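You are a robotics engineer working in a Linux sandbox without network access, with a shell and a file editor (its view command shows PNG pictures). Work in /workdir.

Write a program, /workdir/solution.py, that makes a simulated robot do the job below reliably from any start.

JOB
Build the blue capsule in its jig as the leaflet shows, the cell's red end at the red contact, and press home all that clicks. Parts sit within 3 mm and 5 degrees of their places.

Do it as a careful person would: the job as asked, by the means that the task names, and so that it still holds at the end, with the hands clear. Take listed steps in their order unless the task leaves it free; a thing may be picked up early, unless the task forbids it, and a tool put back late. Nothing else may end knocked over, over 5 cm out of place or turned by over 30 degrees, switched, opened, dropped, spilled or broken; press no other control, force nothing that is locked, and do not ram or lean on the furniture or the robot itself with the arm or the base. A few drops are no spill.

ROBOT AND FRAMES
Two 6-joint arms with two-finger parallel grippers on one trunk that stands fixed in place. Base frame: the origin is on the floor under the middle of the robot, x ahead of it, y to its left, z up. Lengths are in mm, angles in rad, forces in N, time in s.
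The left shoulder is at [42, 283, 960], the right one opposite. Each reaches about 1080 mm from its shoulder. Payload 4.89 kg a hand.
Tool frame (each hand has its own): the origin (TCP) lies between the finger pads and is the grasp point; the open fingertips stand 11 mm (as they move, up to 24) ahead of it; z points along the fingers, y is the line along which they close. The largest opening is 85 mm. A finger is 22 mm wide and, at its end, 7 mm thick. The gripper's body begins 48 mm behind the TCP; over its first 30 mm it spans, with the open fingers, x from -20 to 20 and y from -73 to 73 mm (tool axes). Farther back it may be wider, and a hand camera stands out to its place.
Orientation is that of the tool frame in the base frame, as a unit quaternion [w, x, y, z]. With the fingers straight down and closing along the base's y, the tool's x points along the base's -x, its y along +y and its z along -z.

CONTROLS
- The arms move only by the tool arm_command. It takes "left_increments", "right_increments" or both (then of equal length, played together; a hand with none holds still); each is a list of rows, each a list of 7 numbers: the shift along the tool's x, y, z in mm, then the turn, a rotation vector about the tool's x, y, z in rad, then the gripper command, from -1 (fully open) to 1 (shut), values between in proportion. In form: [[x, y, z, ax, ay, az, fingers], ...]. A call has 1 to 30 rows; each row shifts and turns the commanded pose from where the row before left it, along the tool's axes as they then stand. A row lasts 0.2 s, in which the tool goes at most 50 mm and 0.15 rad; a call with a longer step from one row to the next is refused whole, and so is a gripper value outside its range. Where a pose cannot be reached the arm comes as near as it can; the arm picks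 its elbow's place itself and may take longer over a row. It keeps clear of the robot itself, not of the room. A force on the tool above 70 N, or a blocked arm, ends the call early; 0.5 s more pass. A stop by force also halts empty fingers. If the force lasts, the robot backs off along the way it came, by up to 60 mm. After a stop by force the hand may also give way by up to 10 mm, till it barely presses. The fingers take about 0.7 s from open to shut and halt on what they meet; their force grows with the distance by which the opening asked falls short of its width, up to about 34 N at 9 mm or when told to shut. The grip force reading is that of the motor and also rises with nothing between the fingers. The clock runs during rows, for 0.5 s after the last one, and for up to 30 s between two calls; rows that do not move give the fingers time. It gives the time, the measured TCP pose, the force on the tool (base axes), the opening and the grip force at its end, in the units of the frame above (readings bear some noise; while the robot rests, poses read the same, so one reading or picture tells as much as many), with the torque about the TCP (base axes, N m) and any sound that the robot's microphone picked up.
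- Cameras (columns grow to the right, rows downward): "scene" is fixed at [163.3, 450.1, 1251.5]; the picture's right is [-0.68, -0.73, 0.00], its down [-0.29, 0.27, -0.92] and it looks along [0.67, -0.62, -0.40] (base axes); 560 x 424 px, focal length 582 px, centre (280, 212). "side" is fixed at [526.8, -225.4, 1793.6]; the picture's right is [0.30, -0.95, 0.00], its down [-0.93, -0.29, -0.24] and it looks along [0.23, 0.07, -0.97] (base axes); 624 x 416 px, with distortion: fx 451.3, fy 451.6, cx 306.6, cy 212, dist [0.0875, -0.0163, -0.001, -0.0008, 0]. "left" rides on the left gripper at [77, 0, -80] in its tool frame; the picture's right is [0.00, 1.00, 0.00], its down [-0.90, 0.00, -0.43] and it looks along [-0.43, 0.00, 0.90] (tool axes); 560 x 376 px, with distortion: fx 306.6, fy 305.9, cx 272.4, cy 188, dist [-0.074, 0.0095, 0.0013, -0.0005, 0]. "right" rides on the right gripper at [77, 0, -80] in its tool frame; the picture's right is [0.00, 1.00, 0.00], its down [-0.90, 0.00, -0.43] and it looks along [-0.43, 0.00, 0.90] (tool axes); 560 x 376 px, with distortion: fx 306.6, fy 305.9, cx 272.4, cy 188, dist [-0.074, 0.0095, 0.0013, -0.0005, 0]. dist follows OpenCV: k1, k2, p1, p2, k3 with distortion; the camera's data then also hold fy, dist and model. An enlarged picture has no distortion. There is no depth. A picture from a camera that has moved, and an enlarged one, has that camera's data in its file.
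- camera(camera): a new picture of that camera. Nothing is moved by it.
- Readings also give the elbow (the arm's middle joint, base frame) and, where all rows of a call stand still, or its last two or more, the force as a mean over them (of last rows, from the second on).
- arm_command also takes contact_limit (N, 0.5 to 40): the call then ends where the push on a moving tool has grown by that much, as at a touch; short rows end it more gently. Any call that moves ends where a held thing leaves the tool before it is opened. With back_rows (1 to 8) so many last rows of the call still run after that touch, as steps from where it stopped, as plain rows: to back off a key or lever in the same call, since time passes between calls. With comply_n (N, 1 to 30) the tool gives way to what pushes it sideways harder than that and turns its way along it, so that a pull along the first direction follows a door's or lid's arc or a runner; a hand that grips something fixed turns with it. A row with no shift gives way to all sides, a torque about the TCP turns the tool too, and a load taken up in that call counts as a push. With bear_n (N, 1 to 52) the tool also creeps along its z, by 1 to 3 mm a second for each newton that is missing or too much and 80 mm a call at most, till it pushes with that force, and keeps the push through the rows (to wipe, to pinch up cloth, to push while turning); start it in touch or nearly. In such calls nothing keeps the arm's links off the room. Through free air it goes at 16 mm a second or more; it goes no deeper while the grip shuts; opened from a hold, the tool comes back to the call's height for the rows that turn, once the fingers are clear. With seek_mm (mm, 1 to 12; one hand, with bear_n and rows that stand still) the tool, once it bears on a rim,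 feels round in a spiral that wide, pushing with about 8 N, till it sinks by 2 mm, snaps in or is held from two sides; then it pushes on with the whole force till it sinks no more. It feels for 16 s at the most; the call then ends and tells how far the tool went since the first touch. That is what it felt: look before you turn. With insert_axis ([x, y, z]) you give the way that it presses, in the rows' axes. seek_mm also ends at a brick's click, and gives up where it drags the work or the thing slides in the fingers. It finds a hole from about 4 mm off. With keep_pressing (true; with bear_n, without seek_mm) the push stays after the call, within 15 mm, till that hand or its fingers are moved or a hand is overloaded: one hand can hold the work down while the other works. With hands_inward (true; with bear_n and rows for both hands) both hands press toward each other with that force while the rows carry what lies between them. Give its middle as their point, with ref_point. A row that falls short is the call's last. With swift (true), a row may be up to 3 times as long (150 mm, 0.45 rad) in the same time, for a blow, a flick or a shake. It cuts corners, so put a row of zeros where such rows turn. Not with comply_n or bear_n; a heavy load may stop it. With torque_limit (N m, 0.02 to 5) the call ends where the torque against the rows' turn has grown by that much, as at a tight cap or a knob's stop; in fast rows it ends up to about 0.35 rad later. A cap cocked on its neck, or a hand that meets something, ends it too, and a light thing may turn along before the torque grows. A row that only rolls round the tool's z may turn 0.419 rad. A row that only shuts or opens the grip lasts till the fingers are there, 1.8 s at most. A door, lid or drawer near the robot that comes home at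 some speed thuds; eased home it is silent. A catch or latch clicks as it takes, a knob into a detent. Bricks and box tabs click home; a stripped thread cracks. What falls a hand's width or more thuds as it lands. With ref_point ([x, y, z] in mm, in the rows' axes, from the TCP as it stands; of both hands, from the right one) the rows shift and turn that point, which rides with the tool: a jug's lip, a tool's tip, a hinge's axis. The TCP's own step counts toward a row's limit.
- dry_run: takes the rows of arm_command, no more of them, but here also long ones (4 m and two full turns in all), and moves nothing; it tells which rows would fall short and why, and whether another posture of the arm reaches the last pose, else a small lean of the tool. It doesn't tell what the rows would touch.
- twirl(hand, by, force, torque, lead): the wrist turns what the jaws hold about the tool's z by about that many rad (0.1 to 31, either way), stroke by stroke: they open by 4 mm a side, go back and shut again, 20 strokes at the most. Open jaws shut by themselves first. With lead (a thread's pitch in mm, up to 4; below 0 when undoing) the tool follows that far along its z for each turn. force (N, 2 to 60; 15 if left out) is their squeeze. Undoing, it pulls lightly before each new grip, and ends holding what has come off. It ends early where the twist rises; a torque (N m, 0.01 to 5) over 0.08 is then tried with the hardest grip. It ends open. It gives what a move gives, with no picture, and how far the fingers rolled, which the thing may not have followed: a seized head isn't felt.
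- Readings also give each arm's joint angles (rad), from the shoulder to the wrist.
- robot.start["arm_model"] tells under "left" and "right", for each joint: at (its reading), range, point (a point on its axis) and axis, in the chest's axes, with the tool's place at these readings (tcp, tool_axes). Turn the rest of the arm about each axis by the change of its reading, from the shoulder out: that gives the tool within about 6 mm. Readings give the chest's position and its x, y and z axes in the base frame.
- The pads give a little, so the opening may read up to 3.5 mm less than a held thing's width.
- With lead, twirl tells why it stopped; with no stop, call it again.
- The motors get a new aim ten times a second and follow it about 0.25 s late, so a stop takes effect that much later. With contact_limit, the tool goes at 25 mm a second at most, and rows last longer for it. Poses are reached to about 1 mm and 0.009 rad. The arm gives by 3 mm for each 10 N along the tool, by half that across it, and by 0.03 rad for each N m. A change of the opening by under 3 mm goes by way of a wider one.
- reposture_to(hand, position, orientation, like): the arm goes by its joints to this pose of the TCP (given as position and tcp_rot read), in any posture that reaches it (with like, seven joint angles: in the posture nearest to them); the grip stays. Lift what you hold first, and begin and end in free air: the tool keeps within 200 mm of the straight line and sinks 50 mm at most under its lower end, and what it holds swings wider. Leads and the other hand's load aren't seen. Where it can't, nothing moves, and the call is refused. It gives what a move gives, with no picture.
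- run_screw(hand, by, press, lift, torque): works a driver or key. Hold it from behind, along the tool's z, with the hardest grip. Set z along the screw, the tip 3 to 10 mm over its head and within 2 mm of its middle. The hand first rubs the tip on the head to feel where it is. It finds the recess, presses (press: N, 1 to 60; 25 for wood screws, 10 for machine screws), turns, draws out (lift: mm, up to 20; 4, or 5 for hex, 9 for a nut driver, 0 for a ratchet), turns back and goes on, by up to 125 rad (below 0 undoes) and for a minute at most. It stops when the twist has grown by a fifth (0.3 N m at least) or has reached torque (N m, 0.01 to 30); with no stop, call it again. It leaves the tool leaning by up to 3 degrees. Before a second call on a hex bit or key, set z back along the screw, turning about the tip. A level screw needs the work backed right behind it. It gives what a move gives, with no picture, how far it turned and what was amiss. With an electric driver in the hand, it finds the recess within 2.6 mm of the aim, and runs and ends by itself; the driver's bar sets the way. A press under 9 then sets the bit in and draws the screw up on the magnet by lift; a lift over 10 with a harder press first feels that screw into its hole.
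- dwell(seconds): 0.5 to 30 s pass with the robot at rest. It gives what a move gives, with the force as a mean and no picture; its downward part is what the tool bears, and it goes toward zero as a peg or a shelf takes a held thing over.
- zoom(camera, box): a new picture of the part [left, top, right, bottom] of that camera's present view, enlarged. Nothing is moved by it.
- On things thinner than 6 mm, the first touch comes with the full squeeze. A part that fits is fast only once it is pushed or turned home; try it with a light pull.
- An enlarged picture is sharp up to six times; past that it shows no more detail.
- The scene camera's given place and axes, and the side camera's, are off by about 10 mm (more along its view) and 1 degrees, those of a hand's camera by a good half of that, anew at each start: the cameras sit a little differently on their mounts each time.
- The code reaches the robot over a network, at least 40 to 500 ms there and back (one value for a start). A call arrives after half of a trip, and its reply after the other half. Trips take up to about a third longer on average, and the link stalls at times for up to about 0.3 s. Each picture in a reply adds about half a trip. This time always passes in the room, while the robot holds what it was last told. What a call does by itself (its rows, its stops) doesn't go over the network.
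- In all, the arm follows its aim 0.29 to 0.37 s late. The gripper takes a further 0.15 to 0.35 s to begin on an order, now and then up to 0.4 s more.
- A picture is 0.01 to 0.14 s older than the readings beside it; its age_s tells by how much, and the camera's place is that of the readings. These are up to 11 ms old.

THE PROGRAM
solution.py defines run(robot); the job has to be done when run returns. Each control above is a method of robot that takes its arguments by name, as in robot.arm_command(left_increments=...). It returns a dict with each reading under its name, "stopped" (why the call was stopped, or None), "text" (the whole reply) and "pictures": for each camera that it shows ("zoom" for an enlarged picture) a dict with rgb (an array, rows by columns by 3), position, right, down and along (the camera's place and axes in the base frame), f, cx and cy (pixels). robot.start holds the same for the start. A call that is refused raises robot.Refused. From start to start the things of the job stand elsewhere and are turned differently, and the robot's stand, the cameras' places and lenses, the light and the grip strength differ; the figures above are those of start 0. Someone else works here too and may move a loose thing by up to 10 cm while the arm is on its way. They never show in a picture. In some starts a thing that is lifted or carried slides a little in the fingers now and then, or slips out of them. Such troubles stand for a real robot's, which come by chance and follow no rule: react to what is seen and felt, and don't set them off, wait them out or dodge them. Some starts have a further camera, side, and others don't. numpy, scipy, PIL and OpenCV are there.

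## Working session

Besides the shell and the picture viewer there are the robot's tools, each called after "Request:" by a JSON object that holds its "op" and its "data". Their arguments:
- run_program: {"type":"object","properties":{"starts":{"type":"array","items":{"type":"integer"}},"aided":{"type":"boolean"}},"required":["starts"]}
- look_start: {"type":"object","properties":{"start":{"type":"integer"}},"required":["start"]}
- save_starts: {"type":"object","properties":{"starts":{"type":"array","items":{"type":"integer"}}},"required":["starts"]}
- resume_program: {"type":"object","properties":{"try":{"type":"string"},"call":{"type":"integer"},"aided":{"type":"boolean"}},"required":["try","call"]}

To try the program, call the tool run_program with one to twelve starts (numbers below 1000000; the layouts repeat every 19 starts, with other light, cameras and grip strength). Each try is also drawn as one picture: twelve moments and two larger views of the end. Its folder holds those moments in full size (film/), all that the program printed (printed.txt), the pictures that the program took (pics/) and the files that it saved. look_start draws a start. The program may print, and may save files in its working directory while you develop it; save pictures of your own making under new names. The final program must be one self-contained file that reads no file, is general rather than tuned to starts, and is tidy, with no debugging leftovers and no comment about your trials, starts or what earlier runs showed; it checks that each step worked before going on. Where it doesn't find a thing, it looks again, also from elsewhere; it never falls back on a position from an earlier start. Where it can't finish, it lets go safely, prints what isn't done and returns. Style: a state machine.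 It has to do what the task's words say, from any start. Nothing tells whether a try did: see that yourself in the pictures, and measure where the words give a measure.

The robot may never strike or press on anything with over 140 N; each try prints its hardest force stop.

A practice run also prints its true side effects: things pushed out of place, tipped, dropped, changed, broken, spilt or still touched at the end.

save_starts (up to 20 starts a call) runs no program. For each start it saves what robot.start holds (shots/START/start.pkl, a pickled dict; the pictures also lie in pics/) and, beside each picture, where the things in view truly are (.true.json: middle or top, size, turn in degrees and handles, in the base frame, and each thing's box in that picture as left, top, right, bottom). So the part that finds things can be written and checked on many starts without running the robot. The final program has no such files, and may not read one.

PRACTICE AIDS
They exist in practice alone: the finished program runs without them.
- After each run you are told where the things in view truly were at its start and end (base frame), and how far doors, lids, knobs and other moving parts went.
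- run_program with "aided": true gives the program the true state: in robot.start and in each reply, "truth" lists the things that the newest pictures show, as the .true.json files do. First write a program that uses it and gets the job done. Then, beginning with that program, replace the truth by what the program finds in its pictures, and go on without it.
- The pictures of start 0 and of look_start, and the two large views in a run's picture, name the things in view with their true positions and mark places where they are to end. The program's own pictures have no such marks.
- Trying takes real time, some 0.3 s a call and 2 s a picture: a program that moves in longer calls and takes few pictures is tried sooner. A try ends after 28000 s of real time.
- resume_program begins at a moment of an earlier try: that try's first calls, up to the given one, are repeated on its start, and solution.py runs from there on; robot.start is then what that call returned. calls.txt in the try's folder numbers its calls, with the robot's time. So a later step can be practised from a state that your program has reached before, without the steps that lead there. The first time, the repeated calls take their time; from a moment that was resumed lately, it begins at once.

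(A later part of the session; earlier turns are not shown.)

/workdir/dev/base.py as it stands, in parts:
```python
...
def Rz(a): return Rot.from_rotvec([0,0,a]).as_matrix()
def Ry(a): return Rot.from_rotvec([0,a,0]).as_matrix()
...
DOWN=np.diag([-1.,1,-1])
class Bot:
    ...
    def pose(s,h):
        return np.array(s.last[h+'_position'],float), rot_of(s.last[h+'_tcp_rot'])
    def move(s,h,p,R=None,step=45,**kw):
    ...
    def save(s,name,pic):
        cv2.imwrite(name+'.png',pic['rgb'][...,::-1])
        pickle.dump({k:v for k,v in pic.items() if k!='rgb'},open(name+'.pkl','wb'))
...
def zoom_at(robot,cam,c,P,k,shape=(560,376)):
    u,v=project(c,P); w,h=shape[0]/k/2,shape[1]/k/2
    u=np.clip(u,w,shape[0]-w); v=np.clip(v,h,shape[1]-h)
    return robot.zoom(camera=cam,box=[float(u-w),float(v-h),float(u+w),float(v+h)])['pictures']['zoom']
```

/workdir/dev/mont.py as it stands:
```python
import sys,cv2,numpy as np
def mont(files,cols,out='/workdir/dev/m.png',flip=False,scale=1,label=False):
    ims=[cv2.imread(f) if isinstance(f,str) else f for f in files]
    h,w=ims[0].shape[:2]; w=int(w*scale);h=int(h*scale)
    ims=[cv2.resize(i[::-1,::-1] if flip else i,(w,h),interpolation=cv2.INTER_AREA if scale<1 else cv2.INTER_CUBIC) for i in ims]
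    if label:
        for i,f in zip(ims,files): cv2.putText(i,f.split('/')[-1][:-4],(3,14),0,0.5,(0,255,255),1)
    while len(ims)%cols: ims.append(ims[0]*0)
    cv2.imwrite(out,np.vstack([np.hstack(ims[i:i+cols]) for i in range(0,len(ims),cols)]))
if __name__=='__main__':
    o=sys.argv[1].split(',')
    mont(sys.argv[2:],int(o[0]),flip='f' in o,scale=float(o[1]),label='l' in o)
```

View /workdir/dev/m.png

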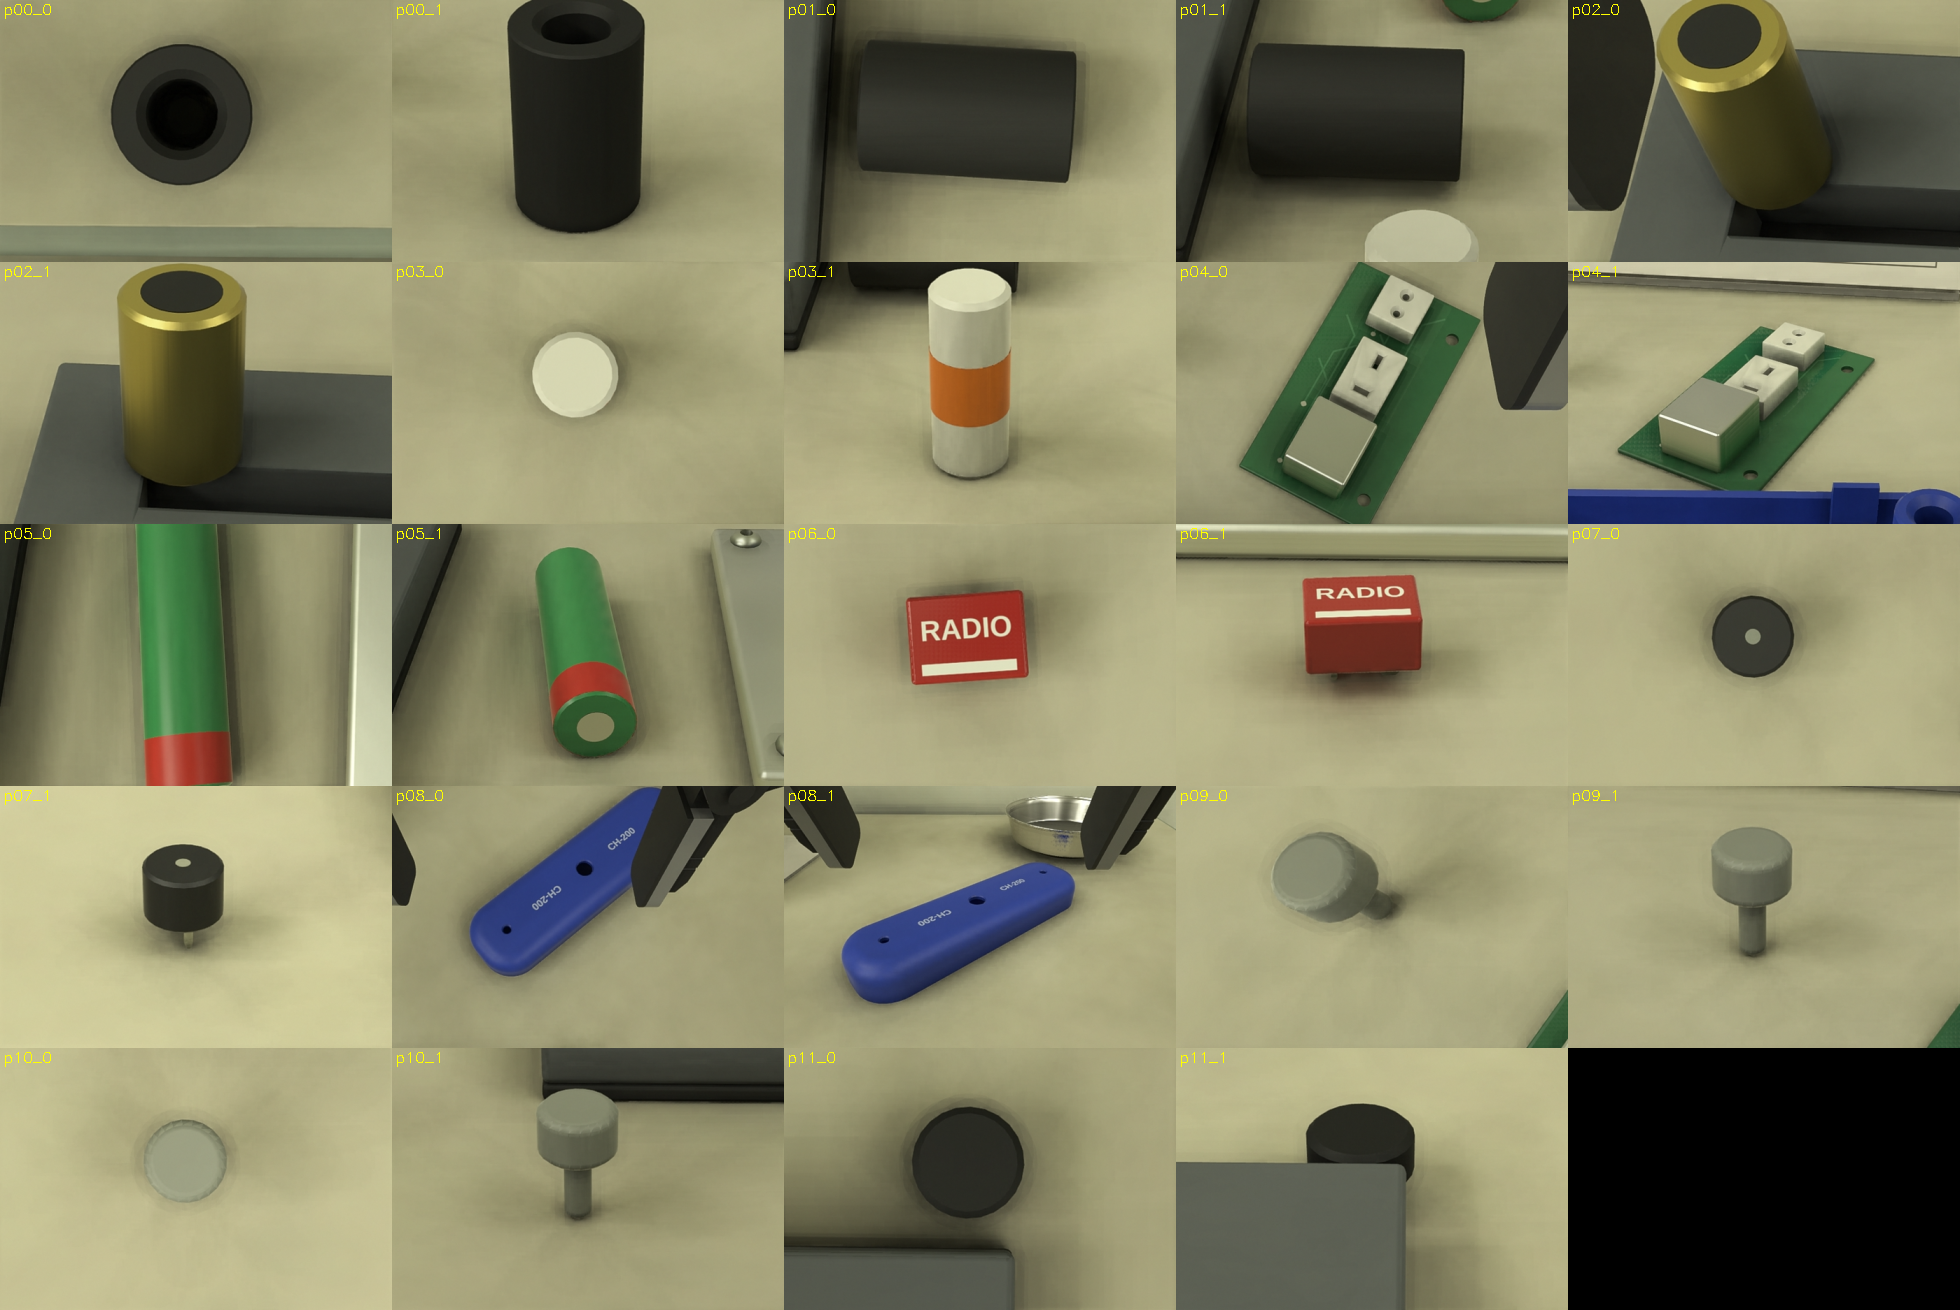

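```bash
cd /workdir; cat dev/base.py > solution.py; cat >> solution.py <<'E'
def run(robot):
    np.set_printoptions(suppress=True,linewidth=200)
    b=Bot(robot); log=open('log.txt','w')
    def show(tag,cam=True):
        pp,RR=b.pose('right'); s=f"{tag} {b.last['clock']} {pp} {b.last['right_tcp_rot']} F{b.last['right_wrist_force']}"
        if cam:
            c=robot.zoom(camera='right',box=[0,0,56,37])['pictures']['zoom']
            s+=f" cam {c['position']} {c['along']} {c['right']}"
        print(s,file=log)
    b.move('left',[500,500,1050])
    b.move('right',[808,-145,900],DOWN); show('m'); 
    for i in range(3):
        b.last=robot.dwell(seconds=0.5); show('dw')
    for i in range(2):
        b.last=robot.arm_command(right_increments=[[0,0,0,0,0,0,-1]]); show('zero')
    for d in ([.3,0,0],[.3,0,0],[.3,0,0],[-.3,0,0],[-.3,0,0],[-.3,0,0],[0,.3,0],[0,.3,0],[0,-.3,0],[0,-.3,0],[0,0,.3],[0,0,-.3],[0,0,20],[0,0,-20],[20,0,0],[-20,0,0],[0,20,0],[0,-20,0]):
        b.last=robot.arm_command(right_increments=[[*d,0,0,0,-1]]); show(str(d))
    for g in (-.5,0,.5,.7,.9,1,-1):
        b.last=robot.arm_command(right_increments=[[0,0,0,0,0,0,g]]); print(g,b.last['clock'],b.last['right_width'],b.last['right_grasp_force'],file=log)
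        b.save(f'g{g}',robot.camera(camera='right')['pictures']['right'])
    P=np.array([808,-145,765.])
    for h in ('right','left'):
      sg=1 if h=='right' else -1
      for i,(yaw,tilt,d) in enumerate([(0,0,250),(0,-.5,260),(0,.35,230),(.9,0,260),(1.57,0,270),(1.57,-.4,280),(2.5,0,240),(3.0,0,240),(1.5,.3,260),(0,0,380),(-.9,0,260),(-1.57,-.3,280),(-2.2,0,250),(-1,-.5,260)]):
        R=Rz(yaw*sg)@Ry(tilt)@DOWN
        p=P-R@np.array([-0.43,0,0.9028])*d-R@np.array([77,0,-80])
        b.move(h,p,R); b.last=robot.dwell(seconds=0.5)
        c=robot.camera(camera=h)['pictures'][h]
        pp,RR=b.pose(h); c['tcp']=(pp,RR); c['q']=b.last[h+'_joint angles']
        print(h,i,(pp-p).round(1),(RR.T@(c['position']-pp)).round(2),c['q'],b.last['chest position'],file=log)
        b.save(f'c{h[0]}{i:02d}',c)
        z=zoom_at(robot,h,c,P,1.7*d/250); z['tcp']=c['tcp']; b.save(f'z{h[0]}{i:02d}',z)
      b.move(h,[500,-500*sg,1050],DOWN)
    print(robot.dry_run(right_increments=[[-700,0,200,0,0,0,-1]]))
E
```

```text
(no output)
```

Request:
{"op": "run_program", "data": {"starts": [0,2,4]}}

```text
start 0: the program ran to its end; ended at 148 s after 178 calls; force stops 0; side effects: none; picture: runs/006_start0/film.png
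truly, at the start (base frame, mm): rubber buffer middle [615.0, -27.0, 758.0], turned 18.0 degrees; rubber buffer middle [715.0, 38.0, 751.0], turned -3.0 degrees; brass sensor middle [852.0, 198.0, 775.0], turned 17.0 degrees; drying cartridge middle [649.0, 29.0, 758.0], turned 145.0 degrees; logger board middle [913.0, -192.0, 747.0], turned -29.0 degrees; green cell middle [799.0, 17.0, 749.0], turned -173.0 degrees; radio module middle [713.0, -78.0, 748.0], turned -85.0 degrees; beeper module middle [645.0, -265.0, 748.0], turned 18.0 degrees; upper shell middle [969.0, -460.0, 753.0], turned -49.0 degrees; push pin middle [922.0, -129.0, 751.0], turned 17.0 degrees; push pin middle [629.0, -323.0, 751.0], turned 170.0 degrees; rubber bung middle [823.0, -457.0, 747.0], turned -17.0 degrees; kitting block middle [784.0, 145.0, 749.0], turned -93.0 degrees; kitting block middle [738.0, -390.0, 749.0], turned -90.0 degrees; lower shell middle [808.0, -145.0, 771.0], turned -90.0 degrees
truly, at the end (base frame, mm): rubber buffer middle [615.0, -27.0, 758.0], turned 18.0 degrees; rubber buffer middle [715.0, 38.0, 751.0], turned -3.0 degrees; brass sensor middle [852.0, 198.0, 775.0], turned 17.0 degrees; drying cartridge middle [649.0, 29.0, 758.0], turned 145.0 degrees; logger board middle [913.0, -192.0, 747.0], turned -29.0 degrees; green cell middle [799.0, 17.0, 749.0], turned -173.0 degrees; radio module middle [713.0, -78.0, 748.0], turned -85.0 degrees; beeper module middle [645.0, -265.0, 748.0], turned 18.0 degrees; upper shell middle [969.0, -460.0, 753.0], turned -49.0 degrees; push pin middle [922.0, -129.0, 751.0], turned 17.0 degrees; push pin middle [629.0, -323.0, 751.0], turned 170.0 degrees; rubber bung middle [823.0, -457.0, 747.0], turned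 -17.0 degrees; kitting block middle [738.0, -390.0, 749.0], turned -90.0 degrees
{'stopped': None, 'text': 'right hand would fall short: row 1 (row 1: joint 3 at its end (1 is at the shoulder); short by 251.0 mm and 0.0 rad; no clear posture reaches the last pose from here)', 'right hand would fall short': 'row 1 (row 1: joint 3 at its end (1 is at the shoulder); short by 251.0 mm and 0.0 rad; no clear posture reaches the last pose from here)', 'pictures': {}}

start 2: the program ran to its end; ended at 170 s after 178 calls; force stops 0; side effects: none; picture: runs/006_start2/film.png
truly, at the start (base frame, mm): rubber buffer middle [678.0, -43.0, 758.0], turned -123.0 degrees; rubber buffer middle [864.0, 58.0, 758.0], turned 37.0 degrees; brass sensor middle [647.0, 117.0, 757.0], turned 33.0 degrees; drying cartridge middle [905.0, -107.0, 747.0], turned 75.0 degrees; logger board middle [932.0, -199.0, 747.0], turned 89.0 degrees; green cell middle [932.0, 181.0, 749.0], turned -110.0 degrees; radio module middle [652.0, 58.0, 748.0], turned -102.0 degrees; beeper module middle [717.0, -83.0, 748.0], turned 103.0 degrees; upper shell middle [875.0, -397.0, 753.0], turned -96.0 degrees; push pin middle [702.0, -142.0, 751.0], turned 87.0 degrees; push pin middle [947.0, -273.0, 751.0], turned -107.0 degrees; rubber bung middle [700.0, -263.0, 747.0], turned -56.0 degrees; kitting block middle [738.0, -390.0, 749.0], turned -90.0 degrees; kitting block middle [784.0, 144.0, 749.0], turned -81.0 degrees; lower shell middle [808.0, -145.0, 771.0], turned -90.0 degrees
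truly, at the end (base frame, mm): rubber buffer middle [678.0, -43.0, 758.0], turned -123.0 degrees; rubber buffer middle [864.0, 58.0, 758.0], turned 37.0 degrees; brass sensor middle [647.0, 117.0, 757.0], turned 33.0 degrees; drying cartridge middle [905.0, -107.0, 747.0], turned 75.0 degrees; logger board middle [932.0, -199.0, 747.0], turned 89.0 degrees; green cell middle [932.0, 181.0, 749.0], turned -110.0 degrees; radio module middle [652.0, 58.0, 748.0], turned -102.0 degrees; beeper module middle [717.0, -83.0, 748.0], turned 103.0 degrees; upper shell middle [875.0, -397.0, 753.0], turned -96.0 degrees; push pin middle [702.0, -142.0, 751.0], turned 87.0 degrees; push pin middle [947.0, -273.0, 751.0], turned -107.0 degrees; rubber bung middle [700.0, -263.0, 747.0], turned -56.0 degrees; kitting block middle [738.0, -390.0, 749.0], turned -90.0 degrees
{'stopped': None, 'text': 'right hand would fall short: row 1 (row 1: joint 3 at its end (1 is at the shoulder); short by 253.0 mm and 0.0 rad; no clear posture reaches the last pose from here)', 'right hand would fall short': 'row 1 (row 1: joint 3 at its end (1 is at the shoulder); short by 253.0 mm and 0.0 rad; no clear posture reaches the last pose from here)', 'pictures': {}}

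start 4: the program ran to its end; ended at 216 s after 178 calls; force stops 0; side effects: none; picture: runs/006_start4/film.png
truly, at the start (base frame, mm): rubber buffer middle [915.0, -7.0, 758.0], turned -173.0 degrees; rubber buffer middle [915.0, -53.0, 758.0], turned 140.0 degrees; brass sensor middle [794.0, -6.0, 757.0], turned -57.0 degrees; drying cartridge middle [677.0, 122.0, 758.0], turned 174.0 degrees; logger board middle [627.0, -341.0, 747.0], turned 68.0 degrees; green cell middle [633.0, 6.0, 749.0], turned 49.0 degrees; radio module middle [883.0, -138.0, 748.0], turned -17.0 degrees; beeper module middle [819.0, -523.0, 748.0], turned -38.0 degrees; upper shell middle [881.0, -388.0, 753.0], turned -103.0 degrees; push pin middle [878.0, 203.0, 756.0], turned 164.0 degrees; push pin middle [714.0, -486.0, 751.0], turned 160.0 degrees; rubber bung middle [621.0, -436.0, 747.0], turned -150.0 degrees; kitting block middle [738.0, -390.0, 749.0], turned -90.0 degrees; kitting block middle [838.0, 113.0, 749.0], turned -88.0 degrees; lower shell middle [808.0, -145.0, 771.0], turned -90.0 degrees
truly, at the end (base frame, mm): rubber buffer middle [915.0, -7.0, 758.0], turned -173.0 degrees; rubber buffer middle [915.0, -53.0, 758.0], turned 140.0 degrees; brass sensor middle [794.0, -6.0, 757.0], turned -57.0 degrees; drying cartridge middle [677.0, 122.0, 758.0], turned 174.0 degrees; logger board middle [627.0, -341.0, 747.0], turned 68.0 degrees; green cell middle [633.0, 6.0, 749.0], turned 49.0 degrees; radio module middle [883.0, -138.0, 748.0], turned -17.0 degrees; beeper module middle [819.0, -523.0, 748.0], turned -38.0 degrees; upper shell middle [881.0, -388.0, 753.0], turned -103.0 degrees; push pin middle [878.0, 203.0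, 756.0], turned 164.0 degrees; push pin middle [714.0, -486.0, 751.0], turned 160.0 degrees; rubber bung middle [621.0, -436.0, 747.0], turned -150.0 degrees; kitting block middle [738.0, -390.0, 749.0], turned -90.0 degrees
{'stopped': None, 'text': 'right hand would fall short: row 1 (row 1: joint 3 at its end (1 is at the shoulder); short by 253.0 mm and 0.0 rad; no clear posture reaches the last pose from here)', 'right hand would fall short': 'row 1 (row 1: joint 3 at its end (1 is at the shoulder); short by 253.0 mm and 0.0 rad; no clear posture reaches the last pose from here)', 'pictures': {}}
```

```bash
cd /workdir; ls runs; cat runs/006_start0/log.txt; ls -l --time-style=full-iso runs/*/log.txt runs/*/g1.png
```

```text
002_start0
004_start0
005_start0
006_start0
006_start2
006_start4
m 4.7 [ 811.7 -146.5  899.9] [-0.002, 0.0, 1.0, -0.001] F[-0.6, 0.2, 0.7] cam [ 735.8 -146.4  979.2] [ 0.428  -0.0013 -0.9037] [ 0.0002  1.     -0.0013]
dw 6.0 [ 811.6 -146.8  900.3] [0.0, 0.0, 1.0, 0.0] F[0.1, 0.2, -0.6] cam [ 735.5 -146.5  979.9] [ 0.4303 -0.0008 -0.9026] [ 0.0004  1.     -0.0006]
dw 7.3 [ 811.6 -146.8  900.3] [0.0, 0.0, 1.0, 0.0] F[0.8, -0.2, -0.3] cam [ 735.5 -146.5  979.9] [ 0.4302 -0.0007 -0.9027] [ 0.0004  1.     -0.0006]
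dw 8.6 [ 811.6 -146.8  900.3] [0.0, 0.001, 1.0, 0.0] F[0.0, 0.1, 0.3] cam [ 735.5 -146.5  979.9] [ 0.4302 -0.0008 -0.9027] [ 0.0004  1.     -0.0006]
zero 9.8 [ 811.6 -146.8  900.3] [0.0, 0.0, 1.0, 0.0] F[1.9, -0.2, 0.1] cam [ 735.5 -146.5  979.9] [ 0.4302 -0.0008 -0.9027] [ 0.0004  1.     -0.0006]
zero 10.9 [ 811.6 -146.8  900.3] [0.0, 0.001, 1.0, 0.0] F[0.0, -0.3, 0.0] cam [ 735.5 -146.5  979.9] [ 0.4302 -0.0007 -0.9027] [ 0.0004  1.     -0.0006]
[0.3, 0, 0] 12.1 [ 811.1 -146.4  900.2] [0.0, 0.0, 1.0, 0.0] F[0.4, 0.1, 0.2] cam [ 734.7 -145.9  980. ] [ 0.4304 -0.0003 -0.9027] [ 0.      1.     -0.0004]
[0.3, 0, 0] 13.2 [ 809.6 -146.4  900.5] [0.0, 0.0, 1.0, 0.0] F[-0.4, -0.2, 0.2] cam [ 733.5 -145.9  979.9] [ 0.4304 -0.0005 -0.9026] [ 0.0002  1.     -0.0005]
[0.3, 0, 0] 14.4 [ 808.2 -146.3  900.6] [0.0, 0.0, 1.0, 0.0] F[0.7, -0.7, -0.9] cam [ 731.9 -146.1  980.2] [ 0.4306 -0.0007 -0.9026] [ 0.0001  1.     -0.0008]
[-0.3, 0, 0] 15.5 [ 808.2 -146.3  900.5] [0.0, 0.0, 1.0, 0.0] F[-0.2, 0.5, -0.4] cam [ 731.9 -146.   980.1] [ 0.4303 -0.0007 -0.9027] [ 0.0001  1.     -0.0008]
[-0.3, 0, 0] 16.7 [ 808.2 -146.3  900.5] [0.0, 0.0, 1.0, 0.0] F[0.3, -0.1, 0.7] cam [ 731.9 -146.   980.1] [ 0.4304 -0.0007 -0.9027] [ 0.0001  1.     -0.0008]
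[-0.3, 0, 0] 17.8 [ 809.  -145.6  899.2] [0.0, 0.0, 1.0, 0.0] F[0.5, -0.3, -0.4] cam [ 732.4 -145.3  979.1] [ 0.4303 -0.0004 -0.9027] [-0.      1.     -0.0005]
[0, 0.3, 0] 18.9 [ 809.  -145.7  899.3] [0.0, 0.0, 1.0, 0.0] F[-0.9, -0.5, -0.5] cam [ 732.4 -145.4  979.1] [ 0.4304 -0.0004 -0.9027] [-0.      1.     -0.0005]
[0, 0.3, 0] 20.1 [ 808.3 -145.   899.3] [0.0, 0.0, 1.0, 0.0] F[0.0, 0.3, 0.0] cam [ 731.9 -144.6  978.9] [ 0.4303 -0.0004 -0.9026] [-0.0002  1.     -0.0005]
[0, -0.3, 0] 21.3 [ 808.3 -145.1  899.3] [0.0, 0.0, 1.0, 0.0] F[-0.2, -0.2, -0.2] cam [ 731.9 -144.7  978.9] [ 0.4302 -0.0004 -0.9027] [-0.0001  1.     -0.0005]
[0, -0.3, 0] 22.4 [ 808.3 -145.1  899.3] [0.0, 0.0, 1.0, 0.0] F[-0.1, 0.3, -0.2] cam [ 731.9 -144.7  978.9] [ 0.4302 -0.0004 -0.9027] [-0.0001  1.     -0.0005]
[0, 0, 0.3] 23.6 [ 808.9 -145.9  900.2] [0.0, 0.0, 1.0, 0.0] F[-0.5, -0.1, -0.1] cam [ 732.6 -145.2  980.1] [ 0.4301 -0.0006 -0.9027] [ 0.0005  1.     -0.0004]
[0, 0, -0.3] 24.7 [ 807.9 -144.9  900.2] [0.0, 0.0, 1.0, 0.0] F[0.0, 1.2, -0.1] cam [ 731.7 -144.1  979.8] [ 0.4306 -0.0004 -0.9026] [ 0.      1.     -0.0005]
[0, 0, 20] 25.9 [ 808.4 -145.6  880.6] [0.0, 0.0, 1.0, 0.0] F[0.2, -0.4, 1.0] cam [ 732.3 -145.1  960.2] [ 0.43   -0.0004 -0.9028] [-0.0001  1.     -0.0004]
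[0, 0, -20] 27.0 [ 808.3 -145.7  899.5] [0.0, 0.0, 1.0, 0.0] F[0.2, -0.1, -0.4] cam [ 732.1 -145.1  979.2] [ 0.4303 -0.0006 -0.9027] [-0.0001  1.     -0.0007]
[20, 0, 0] 28.2 [ 787.6 -145.3  900.2] [0.001, 0.0, 1.0, 0.0] F[0.5, 1.0, 0.5] cam [ 711.3 -144.5  979.9] [ 0.4316 -0.0008 -0.9021] [ 0.0005  1.     -0.0006]
[-20, 0, 0] 29.3 [ 809.  -145.8  900.3] [-0.001, 0.0, 1.0, 0.0] F[0.0, 0.3, 0.1] cam [ 732.6 -145.1  979.8] [ 0.4289 -0.0002 -0.9034] [ 0.0001  1.     -0.0002]
[0, 20, 0] 30.6 [ 809.  -126.4  900.8] [0.0, 0.0, 1.0, 0.0] F[0.8, 0.9, 0.7] cam [ 732.7 -126.1  980.7] [ 0.4306 -0.0003 -0.9026] [-0.0002  1.     -0.0004]
[0, -20, 0] 31.8 [ 808.4 -146.6  900.9] [0.0, 0.0, 1.0, 0.001] F[0.5, -0.1, 0.9] cam [ 732.  -146.3  980.8] [ 0.4301  0.0002 -0.9029] [-0.0003  1.      0.0001]
-0.5 33.3 64.4 0.0
0 34.9 42.6 0.0
0.5 36.6 21.1 0.2
0.7 38.4 12.4 0.1
0.9 40.0 4.6 0.0
1 41.3 0.0 27.6
-1 43.3 85.2 0.1
right 0 [-0.6  0.8 -0.6] [ 76.1   0.3 -79.7] [0.192, 0.733, 0.0, 1.159, 1.892, 1.571, 0.192] [0.0, 0.0, 960.1]
right 1 [ 0.2  1.  -1.8] [ 76.47   0.23 -79.51] [0.253, 0.531, 0.0, 1.829, 2.847, 1.688, 0.223] [0.0, 0.0, 960.1]
right 2 [ 0.3 -1.6  1.7] [ 76.16   0.33 -79.84] [0.161, 1.319, 0.0, 0.019, 0.993, 1.52, 0.152] [0.0, 0.0, 960.1]
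right 3 [ 0.7  1.6 -0.1] [ 76.26  -0.2  -79.57] [0.155, 0.726, 0.0, 1.147, 1.874, 1.573, -0.74] [0.0, 0.0, 960.1]
right 4 [-0.1  0.2 -0.5] [ 76.49  -0.61 -79.91] [0.134, 0.759, 0.0, 1.063, 1.824, 1.571, -1.436] [0.0, 0.0, 960.1]
right 5 [-1.3 -0.3 -0.7] [ 76.63  -1.   -79.54] [-0.08, 0.709, 0.0, 1.251, 1.922, 1.178, -1.662] [0.0, 0.0, 960.1]
right 6 [ 1.1 -0.2  0.8] [ 77.03  -0.66 -79.74] [0.157, 0.855, 0.0, 0.958, 1.812, 1.564, -2.34] [0.0, 0.0, 960.1]
right 7 [-0.8  0.2  1.3] [ 77.69  -0.77 -79.66] [0.173, 0.874, 0.0, 0.925, 1.801, 1.569, -2.824] [0.0, 0.0, 960.1]
right 8 [ 0.7  0.4 -0.6] [ 76.57  -0.45 -79.91] [0.284, 0.916, 0.0, 0.794, 1.604, 1.854, -1.208] [0.0, 0.0, 960.1]
right 9 [-1.   0.2 -0.3] [ 76.24   0.25 -79.65] [0.206, 0.529, 0.0, 1.187, 1.719, 1.569, 0.209] [0.0, 0.0, 960.1]
right 10 [ 0.9 -2.1 -0.5] [ 76.95   0.63 -79.6 ] [0.222, 0.775, 0.0, 1.058, 1.831, 1.573, 1.115] [0.0, 0.0, 960.1]
right 11 [-0.3  0.6  0.6] [ 77.51   0.46 -79.81] [0.377, 1.031, 0.0, 0.586, 1.51, 1.85, 1.958] [0.0, 0.0, 960.1]
right 12 [ 0.4  0.  -0.1] [ 77.91   0.21 -79.71] [0.209, 0.883, 0.0, 0.885, 1.765, 1.571, 2.412] [0.0, 0.0, 960.1]
right 13 [-0.8 -0.3 -0.4] [ 77.06   0.83 -79.93] [0.461, 0.815, 0.0, 1.18, 2.059, 2.068, 1.449] [0.0, 0.0, 960.1]
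left 0 [-2.1 11.2  1.6] [ 76.82  -0.36 -79.46] [0.51, 1.312, 0.0, 0.04, 1.358, 1.571, 0.51] [0.0, 0.0, 960.1]
left 1 [-0.6  0.8 -0.7] [ 76.96  -0.33 -79.47] [0.644, 0.857, 0.0, 1.196, 2.459, 1.855, 0.583] [0.0, 0.0, 960.1]
left 2 [-54.8   1.3  -4.2] [ 76.95  -0.35 -79.53] [0.52, 1.347, 0.0, 0.031, 1.389, 1.576, 0.524] [0.0, 0.0, 960.1]
left 3 [-1.8  0.1  1.7] [ 76.33   0.04 -79.34] [0.489, 1.3, 0.0, 0.04, 1.346, 1.569, -0.414] [0.0, 0.0, 960.1]
left 4 [-21.3  -9.6  -7.3] [ 76.57  -0.22 -79.44] [0.485, 1.307, 0.0, 0.026, 1.339, 1.569, -0.48] [0.0, 0.0, 960.1]
left 5 [ 1.4 -0.1  0.6] [ 76.57   0.03 -79.28] [0.29, 0.935, 0.0, 0.878, 1.934, 1.189, -1.26] [0.0, 0.0, 960.1]
left 6 [-8.9 35.3  1.9] [ 76.41   0.12 -79.38] [0.407, 1.323, 0.0, 0.052, 1.396, 1.419, -1.747] [0.0, 0.0, 960.1]
left 7 [-14.1  46.1   1.9] [ 76.71   0.25 -79.34] [0.41, 1.339, 0.0, 0.019, 1.382, 1.426, -1.77] [0.0, 0.0, 960.1]
left 8 [  9.4  60.9 -19.4] [ 76.39   0.72 -79.22] [0.415, 1.335, 0.0, 0.026, 1.386, 1.438, -1.738] [0.0, 0.0, 960.1]
left 9 [ 1.7  1.2 -3.8] [ 76.71  -0.25 -79.63] [0.552, 1.169, 0.0, 0.038, 1.22, 1.574, 0.483] [0.0, 0.0, 960.1]
left 10 [-55.6  26.6  88.4] [ 76.69  -0.61 -79.64] [0.546, 1.199, 0.0, 0.019, 1.232, 1.567, 0.613] [0.0, 0.0, 960.1]
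left 11 [-75.   88.9  86. ] [ 77.11  -0.6  -79.57] [0.553, 1.168, 0.0, 0.101, 1.293, 1.587, 0.691] [0.0, 0.0, 960.1]
left 12 [-88.6  21.2  86.3] [ 77.03  -0.5  -79.6 ] [0.552, 1.216, 0.0, 0.019, 1.26, 1.588, 0.824] [0.0, 0.0, 960.1]
left 13 [-11.9  67.4  88.5] [ 77.33  -0.73 -79.36] [0.593, 1.222, 0.0, 0.086, 1.363, 1.689, 1.018] [0.0, 0.0, 960.1]
-rw-r--r-- 1 agent agent 258283 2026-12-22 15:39:56.105199232 +0000 runs/006_start0/g1.png
-rw-r--r-- 1 agent agent   7083 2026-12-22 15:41:47.553203306 +0000 runs/006_start0/log.txt
-rw-r--r-- 1 agent agent 250404 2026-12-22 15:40:01.321199423 +0000 runs/006_start2/g1.png
-rw-r--r-- 1 agent agent   7111 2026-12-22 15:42:01.301203808 +0000 runs/006_start2/log.txt
-rw-r--r-- 1 agent agent 258746 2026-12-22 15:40:10.101199744 +0000 runs/006_start4/g1.png
-rw-r--r-- 1 agent agent   7094 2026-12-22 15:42:23.753204629 +0000 runs/006_start4/log.txt
```

```bash
cd /workdir; python3 dev/mont.py 3,1,l runs/006_start0/{g-1,g0.5,g1,zr00,zr01,zr05}.png runs/006_start2/{cr09,zr00}.png runs/006_start4/zr13.png
```

```text
(no output)
```

View /workdir/dev/m.png

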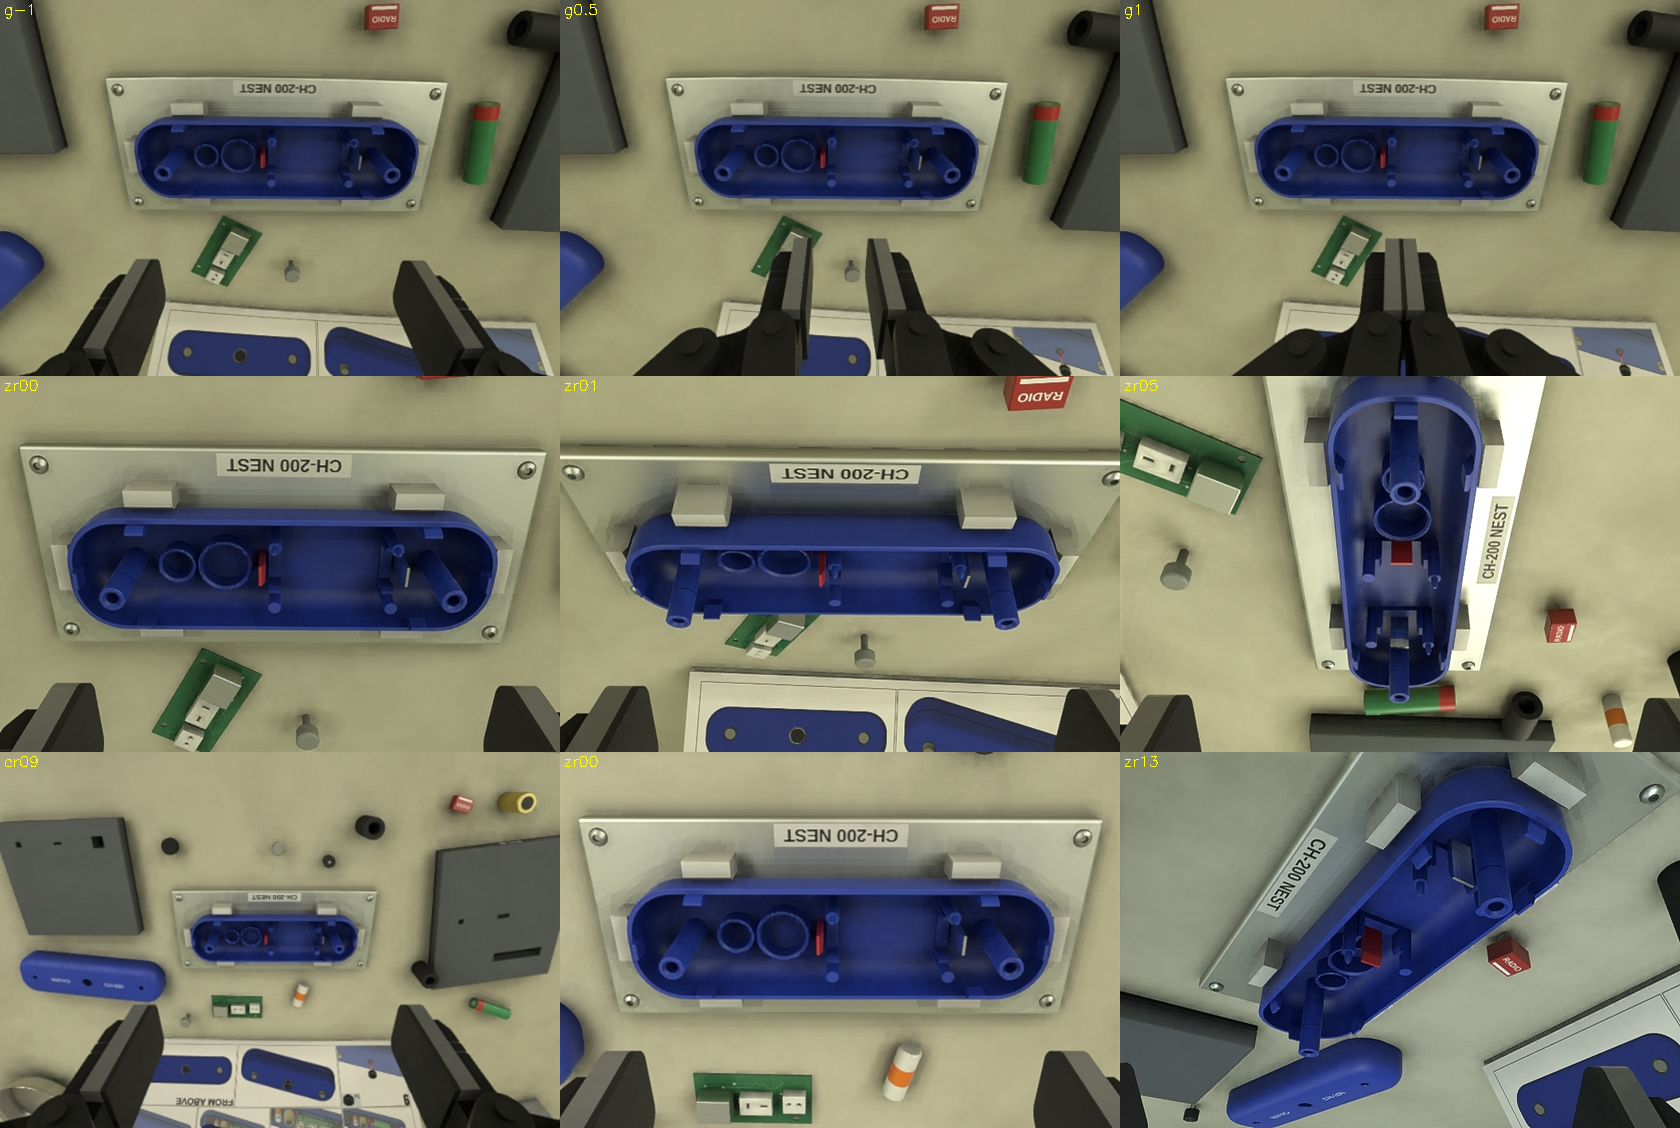

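```bash
cd /workdir; cat > dev/ba.py <<'E'
import sys,glob,pickle,cv2,numpy as np
from scipy.optimize import least_squares
from scipy.spatial.transform import Rotation as Rot
np.set_printoptions(suppress=True,precision=4,linewidth=200)
def load(pat):
    V=[]
    for f in sorted(glob.glob(pat+'.pkl')):
        c=pickle.load(open(f,'rb')); c['rgb']=cv2.imread(f[:-3]+'png')[...,::-1].copy(); c['file']=f; V.append(c)
    return V
def norm(c,uv):
    K=np.array([[c['f'],0,c['cx']],[0,c.get('fy',c['f']),c['cy']],[0,0,1]])
    return cv2.undistortPointsIter(uv.reshape(-1,1,2).astype(float),K,np.array(c.get('dist',np.zeros(5)),float),None,None,(1,30,0)).reshape(-1,2)
def ba(V,freef=True):
    sift=cv2.SIFT_create(contrastThreshold=0.02,enable_precise_upscale=True)
    F=[]
    for c in V:
        k,d=sift.detectAndCompute(cv2.cvtColor(c['rgb'],cv2.COLOR_RGB2GRAY),None)
        sel=[i for i,x in enumerate(k) if x.size<8]
        F.append((norm(c,np.array([k[i].pt for i in sel])+0.5),d[sel]))
    I,J,A,B=[],[],[],[]
    for i in range(len(V)):
        for j in range(i):
            for m,n in cv2.BFMatcher().knnMatch(F[i][1],F[j][1],2):
                if m.distance<.7*n.distance and np.linalg.norm(V[i]['position']-V[j]['position'])>30: I.append(i);J.append(j);A.append(F[i][0][m.queryIdx]);B.append(F[j][0][m.trainIdx])
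    I,J,A,B=map(np.array,(I,J,A,B))
    Rs=np.array([np.stack([c['right'],c['down'],c['along']],1) for c in V]); Ps=np.array([c['position'] for c in V]); fs=np.array([c['f'] for c in V])
    def res(x):
        R=Rs@Rot.from_rotvec(x[3:6]).as_matrix(); P=Ps+Rs@x[:3]; s=1+x[6]*freef
        a=np.einsum('nij,nj->ni',R[I],np.c_[A/s,np.ones(len(A))]); b=np.einsum('nij,nj->ni',R[J],np.c_[B/s,np.ones(len(A))])
        a/=np.linalg.norm(a,axis=1)[:,None]; b/=np.linalg.norm(b,axis=1)[:,None]
        t=P[J]-P[I]; na=np.cross(t,a); nb=np.cross(t,b)
        return (na*b).sum(1)/np.sqrt((na**2).sum(1)/fs[J]**2+(nb**2).sum(1)/fs[I]**2)
    x=np.zeros(7)
    for sc in (5,2,1,.3):
        r=least_squares(res,x,loss='cauchy',f_scale=sc,x_scale=[1,1,1,.003,.003,.003,.003]); x=r.x
    e=res(x); inl=abs(e)<1
    sd=np.sqrt(np.diag(np.linalg.pinv(r.jac.T@r.jac)))*e[inl].std()
    print(len(e),inl.sum(),'rms',e[inl].std().round(3),'med',np.median(abs(e[inl])).round(3),x,sd)
    return x
if __name__=='__main__':
  for s in (0,2,4):
    for h in 'rl':
        for k in 'cz':
            print(s,h,k,end=' '); ba(load(f'runs/006_start{s}/{k}{h}??'))
E
python3 dev/ba.py
```

```text
0 r c 3586 3586 rms 0.0 med 0.0 [  1673615.4488 -88216740.2699 -59668878.1726        -0.9753        -0.0424        -0.0449    642898.5015] [0.     0.     0.     0.0002 0.0065 0.0122 0.    ]
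0 r z 2397 2397 rms 0.001 med 0.0 [   13835.3547   -19380.0463 -3293790.2987       -0.0036       -0.0065       -0.8832    84262.5518] [0.     0.     0.     0.0001 0.     0.0196 0.    ]
0 l c 3739 3739 rms 0.0 med 0.0 [  9352121.4116  18942119.3334 -65571930.9334         0.146         -0.3021         1.3127    863214.674 ] [0.     0.     0.     0.0016 0.0013 0.0119 0.    ]
0 l z 2451 2451 rms 0.0 med 0.0 [  3292384.5721   6018738.9368 -45552094.6116         0.087         -0.1286         0.9497    454371.8497] [   nan 0.     0.     0.0011 0.001  0.0187 0.    ]
2 r c 3791 3791 rms 0.0 med 0.0 [ 40887526.8943 -73950488.66   -75040731.0791        -0.7891        -0.3077         0.2504    768181.7395] [   nan 0.     0.     0.0024 0.0054 0.0132 0.    ]
2 r z 3490 3490 rms 0.0 med 0.0 [  -301844.6107    199187.523  -10552584.5245        -0.0036         0.0369        -1.3611    221347.4724] [0.     0.     0.     0.0003 0.     0.0156 0.    ]
2 l c 4380 4380 rms 0.0 med 0.0 [   673398.4175   2006686.0966 -26746913.0348         0.0595        -0.0556         0.8552    395854.5947] [0.        nan 0.     0.0003 0.0004 0.0116 0.    ]
2 l z 2719 2719 rms 0.002 med 0.001 [    4415.5637   149838.3499 -4557807.6385        0.0314       -0.0115        0.6441    50017.0356] [0.     0.     0.     0.0001 0.0003 0.018  0.    ]
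4 r c 2081 2081 rms 0.0 med 0.0 [ 12340467.2786 -73203921.252  -74366683.0019        -0.7831        -0.0617         0.1676    812479.552 ] [   nan    nan 0.     0.0008 0.0076 0.0184 0.    ]
4 r z 1482 1482 rms 0.001 med 0.0 [  -22493.0306   -11355.9217 -3537619.4824       -0.0074        0.0026       -1.5226    83399.8779] [0.     0.     0.     0.0001 0.0001 0.0251 0.    ]
4 l c 3014 3014 rms 0.0 med 0.0 [  1761748.3039   1534153.0813 -29083335.4769         0.0372        -0.0719         0.4773    385046.9373] [   nan    nan 0.     0.0005 0.0003 0.0159 0.    ]
4 l z 3330 3330 rms 0.001 med 0.0 [   40308.2348   601337.8091 -8664947.8755        0.0653       -0.027         0.6489    91156.93  ] [0.     0.     0.     0.0001 0.0004 0.0126 0.    ]/workdir/dev/ba.py:37: RuntimeWarning: invalid value encountered in sqrt
  sd=np.sqrt(np.diag(np.linalg.pinv(r.jac.T@r.jac)))*e[inl].std()
```

```bash
cd /workdir; sed -i 's|return (na\*b).sum(1)/|return s*(na*b).sum(1)/|; s|x_scale=\[1,1,1,.003,.003,.003,.003\]|x_scale=[1,1,1,.003,.003,.003,.003],bounds=(-L,L)|; s|^    x=np.zeros(7)|    x=np.zeros(7); L=np.array([25,25,25,.04,.04,.04,.03])|' dev/ba.py; python3 dev/ba.py
```

```text
0 r c 3586 804 rms 0.341 med 0.173 [-4.6587 -3.112   5.6457 -0.0037  0.0115 -0.0102 -0.006 ] [0.1625 0.2029 0.7682 0.0007 0.0006 0.0009 0.0025]
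0 r z 2397 1243 rms 0.264 med 0.127 [-4.8626 -3.4067  6.1905 -0.005   0.0123 -0.0087 -0.0005] [0.042  0.057  0.3495 0.0002 0.0001 0.0009 0.0021]
0 l c 3739 1375 rms 0.316 med 0.151 [-5.905   0.2776  7.8719  0.0046 -0.0032 -0.0025 -0.0049] [0.1335 0.1884 0.4887 0.0003 0.0005 0.0009 0.0015]
0 l z 2451 1612 rms 0.297 med 0.159 [-5.7165 -0.3568  8.8023  0.0032 -0.004  -0.0019 -0.0129] [0.0472 0.0833 0.3408 0.0002 0.0002 0.0009 0.0017]
2 r c 3791 1098 rms 0.325 med 0.166 [-2.7334 -0.3469  6.695  -0.0019  0.0049 -0.0007 -0.0076] [0.1228 0.1658 0.6166 0.0006 0.0005 0.0007 0.002 ]
2 r z 3490 1555 rms 0.292 med 0.163 [-2.8401 -0.7243  5.2183 -0.0039  0.0054 -0.0055  0.001 ] [0.0399 0.0651 0.3898 0.0002 0.0001 0.0008 0.0024]
2 l c 4380 1616 rms 0.324 med 0.158 [ 0.5337 -3.6436 -7.9658 -0.003  -0.0041  0.0099 -0.0014] [0.1206 0.1933 0.4498 0.0003 0.0004 0.0007 0.0013]
2 l z 2719 1444 rms 0.309 med 0.179 [ 0.5072 -3.924  -8.3283 -0.0047 -0.0038  0.0076 -0.0027] [0.0489 0.0956 0.3218 0.0002 0.0002 0.0007 0.0016]
4 r c 2081 497 rms 0.326 med 0.179 [ 5.761  -1.9878 13.9358 -0.0056  0.0045 -0.0098 -0.0071] [0.1555 0.2079 0.8348 0.0008 0.0006 0.0011 0.003 ]
4 r z 1482 854 rms 0.315 med 0.201 [ 5.7743 -2.718  13.096  -0.009   0.0046 -0.0095 -0.0096] [0.0807 0.0907 0.5899 0.0003 0.0003 0.0011 0.0043]
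4 l c 3014 1584 rms 0.323 med 0.168 [ 3.3201 -0.3981 10.1521  0.0031  0.0007  0.0108 -0.0035] [0.1267 0.178  0.4538 0.0003 0.0005 0.0008 0.0014]
4 l z 3330 2183 rms 0.299 med 0.173 [ 3.1034 -0.987   9.6382  0.0011  0.0018  0.0103 -0.0061] [0.044  0.0669 0.3108 0.0002 0.0002 0.0007 0.0014]
```

```bash
cd /workdir; cat dev/base.py > solution.py; cat >> solution.py <<'E'
def run(robot):
    np.set_printoptions(suppress=True,linewidth=200)
    b=Bot(robot); log=open('log.txt','w')
    b.grip['right']=0.9
    b.move('right',[660,-160,850],DOWN)
    def seq(tag,moves,n,**kw):
        P=[];t=time.time();c=b.last['clock']
        for i in range(n):
            m=moves[i%len(moves)]
            b.last=robot.arm_command(right_increments=[[*d,0,0,0,.9] for d in m],**kw); P.append(b.last['right_position'])
        P=np.array(P); print(tag,'real',round((time.time()-t)/n,2),'sim',round((b.last['clock']-c)/n,2),file=log); print((P-[660,-160,850]).T.round(1),file=log)
    seq('10',[[[0,0,10]],[[0,0,-10]]],24)
    seq('10 slow',[[[0,0,1]]*10,[[0,0,-1]]*10],16)
    seq('10 still',[[[0,0,10]]+[[0,0,0]]*4,[[0,0,-10]]+[[0,0,0]]*4],16)
    seq('10 contact',[[[0,0,10]],[[0,0,-10]]],16,contact_limit=5)
    seq('1',[[[0,0,1]],[[0,0,-1]]],16)
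    seq('.2x',[[[-.2,0,0]]]*12+[[[.2,0,0]]]*12,24)
    seq('.05x',[[[-.05,0,0]]],24)
    b.move('right',[660,-160,780],DOWN)
    for lim,st in ((3,1),(3,5),(1.5,1),(10,1),(30,1),(40,2)):
        t=time.time()
        r=robot.arm_command(right_increments=[[0,0,st,0,0,0,.9]]*30,contact_limit=lim); b.last=r
        print(lim,st,r['stopped'],r['right_position'],r['right_wrist_force'],time.time()-t,[l for l in r['text'].split('\n') if not l.startswith(('left','right_','chest','clock'))],file=log)
        b.last=r=robot.dwell(seconds=0.5); print(r['right_position'],r['right_wrist_force'],file=log)
        b.last=r=robot.arm_command(right_increments=[[0,0,-10,0,0,0,.9]]); print(r['right_position'],r['right_wrist_force'],file=log)
    for kw in (dict(bear_n=10),dict(bear_n=30),dict(bear_n=10,seek_mm=3)):
        t=time.time()
        r=robot.arm_command(right_increments=[[0,0,0,0,0,0,.9]]*5,**kw); b.last=r
        print(kw,r['clock'],r['stopped'],r['right_position'],r['right_wrist_force'],time.time()-t,[l for l in r['text'].split('\n') if not l.startswith(('left','right_','chest','clock'))],file=log)
        b.last=r=robot.arm_command(right_increments=[[0,0,-3,0,0,0,.9]]); print(r['clock'],r['right_position'],r['right_wrist_force'],file=log)
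E
```

```text
(no output)
```

Request:
{"op": "run_program", "data": {"starts": [0], "aided": true}}

```text
start 0: the program ran to its end; ended at 237 s after 162 calls; force stops 0; side effects: none; picture: runs/007_start0/film.png
truly, at the start (base frame, mm): rubber buffer middle [615.0, -27.0, 758.0], turned 18.0 degrees; rubber buffer middle [715.0, 38.0, 751.0], turned -3.0 degrees; brass sensor middle [852.0, 198.0, 775.0], turned 17.0 degrees; drying cartridge middle [649.0, 29.0, 758.0], turned 145.0 degrees; logger board middle [913.0, -192.0, 747.0], turned -29.0 degrees; green cell middle [799.0, 17.0, 749.0], turned -173.0 degrees; radio module middle [713.0, -78.0, 748.0], turned -85.0 degrees; beeper module middle [645.0, -265.0, 748.0], turned 18.0 degrees; upper shell middle [969.0, -460.0, 753.0], turned -49.0 degrees; push pin middle [922.0, -129.0, 751.0], turned 17.0 degrees; push pin middle [629.0, -323.0, 751.0], turned 170.0 degrees; rubber bung middle [823.0, -457.0, 747.0], turned -17.0 degrees; kitting block middle [784.0, 145.0, 749.0], turned -93.0 degrees; kitting block middle [738.0, -390.0, 749.0], turned -90.0 degrees; lower shell middle [808.0, -145.0, 771.0], turned -90.0 degrees
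truly, at the end (base frame, mm): rubber buffer middle [615.0, -27.0, 758.0], turned 18.0 degrees; rubber buffer middle [715.0, 38.0, 751.0], turned -3.0 degrees; brass sensor middle [852.0, 198.0, 775.0], turned 17.0 degrees; drying cartridge middle [649.0, 29.0, 758.0], turned 145.0 degrees; logger board middle [913.0, -192.0, 747.0], turned -29.0 degrees; green cell middle [799.0, 17.0, 749.0], turned -173.0 degrees; radio module middle [713.0, -78.0, 748.0], turned -85.0 degrees; beeper module middle [645.0, -265.0, 748.0], turned 18.0 degrees; upper shell middle [969.0, -460.0, 753.0], turned -49.0 degrees; push pin middle [922.0, -129.0, 751.0], turned 17.0 degrees; push pin middle [629.0, -323.0, 751.0], turned 170.0 degrees; rubber bung middle [823.0, -457.0, 747.0], turned -17.0 degrees; lower shell middle [808.0, -145.0, 771.0], turned -90.0 degrees; kitting block middle [738.0, -390.0, 749.0], turned -90.0 degrees; kitting block middle [784.0, 145.0, 749.0], turned -93.0 degrees; capsule leaflet middle [1088.0, -59.0, 873.0], turned -95.0 degrees
```

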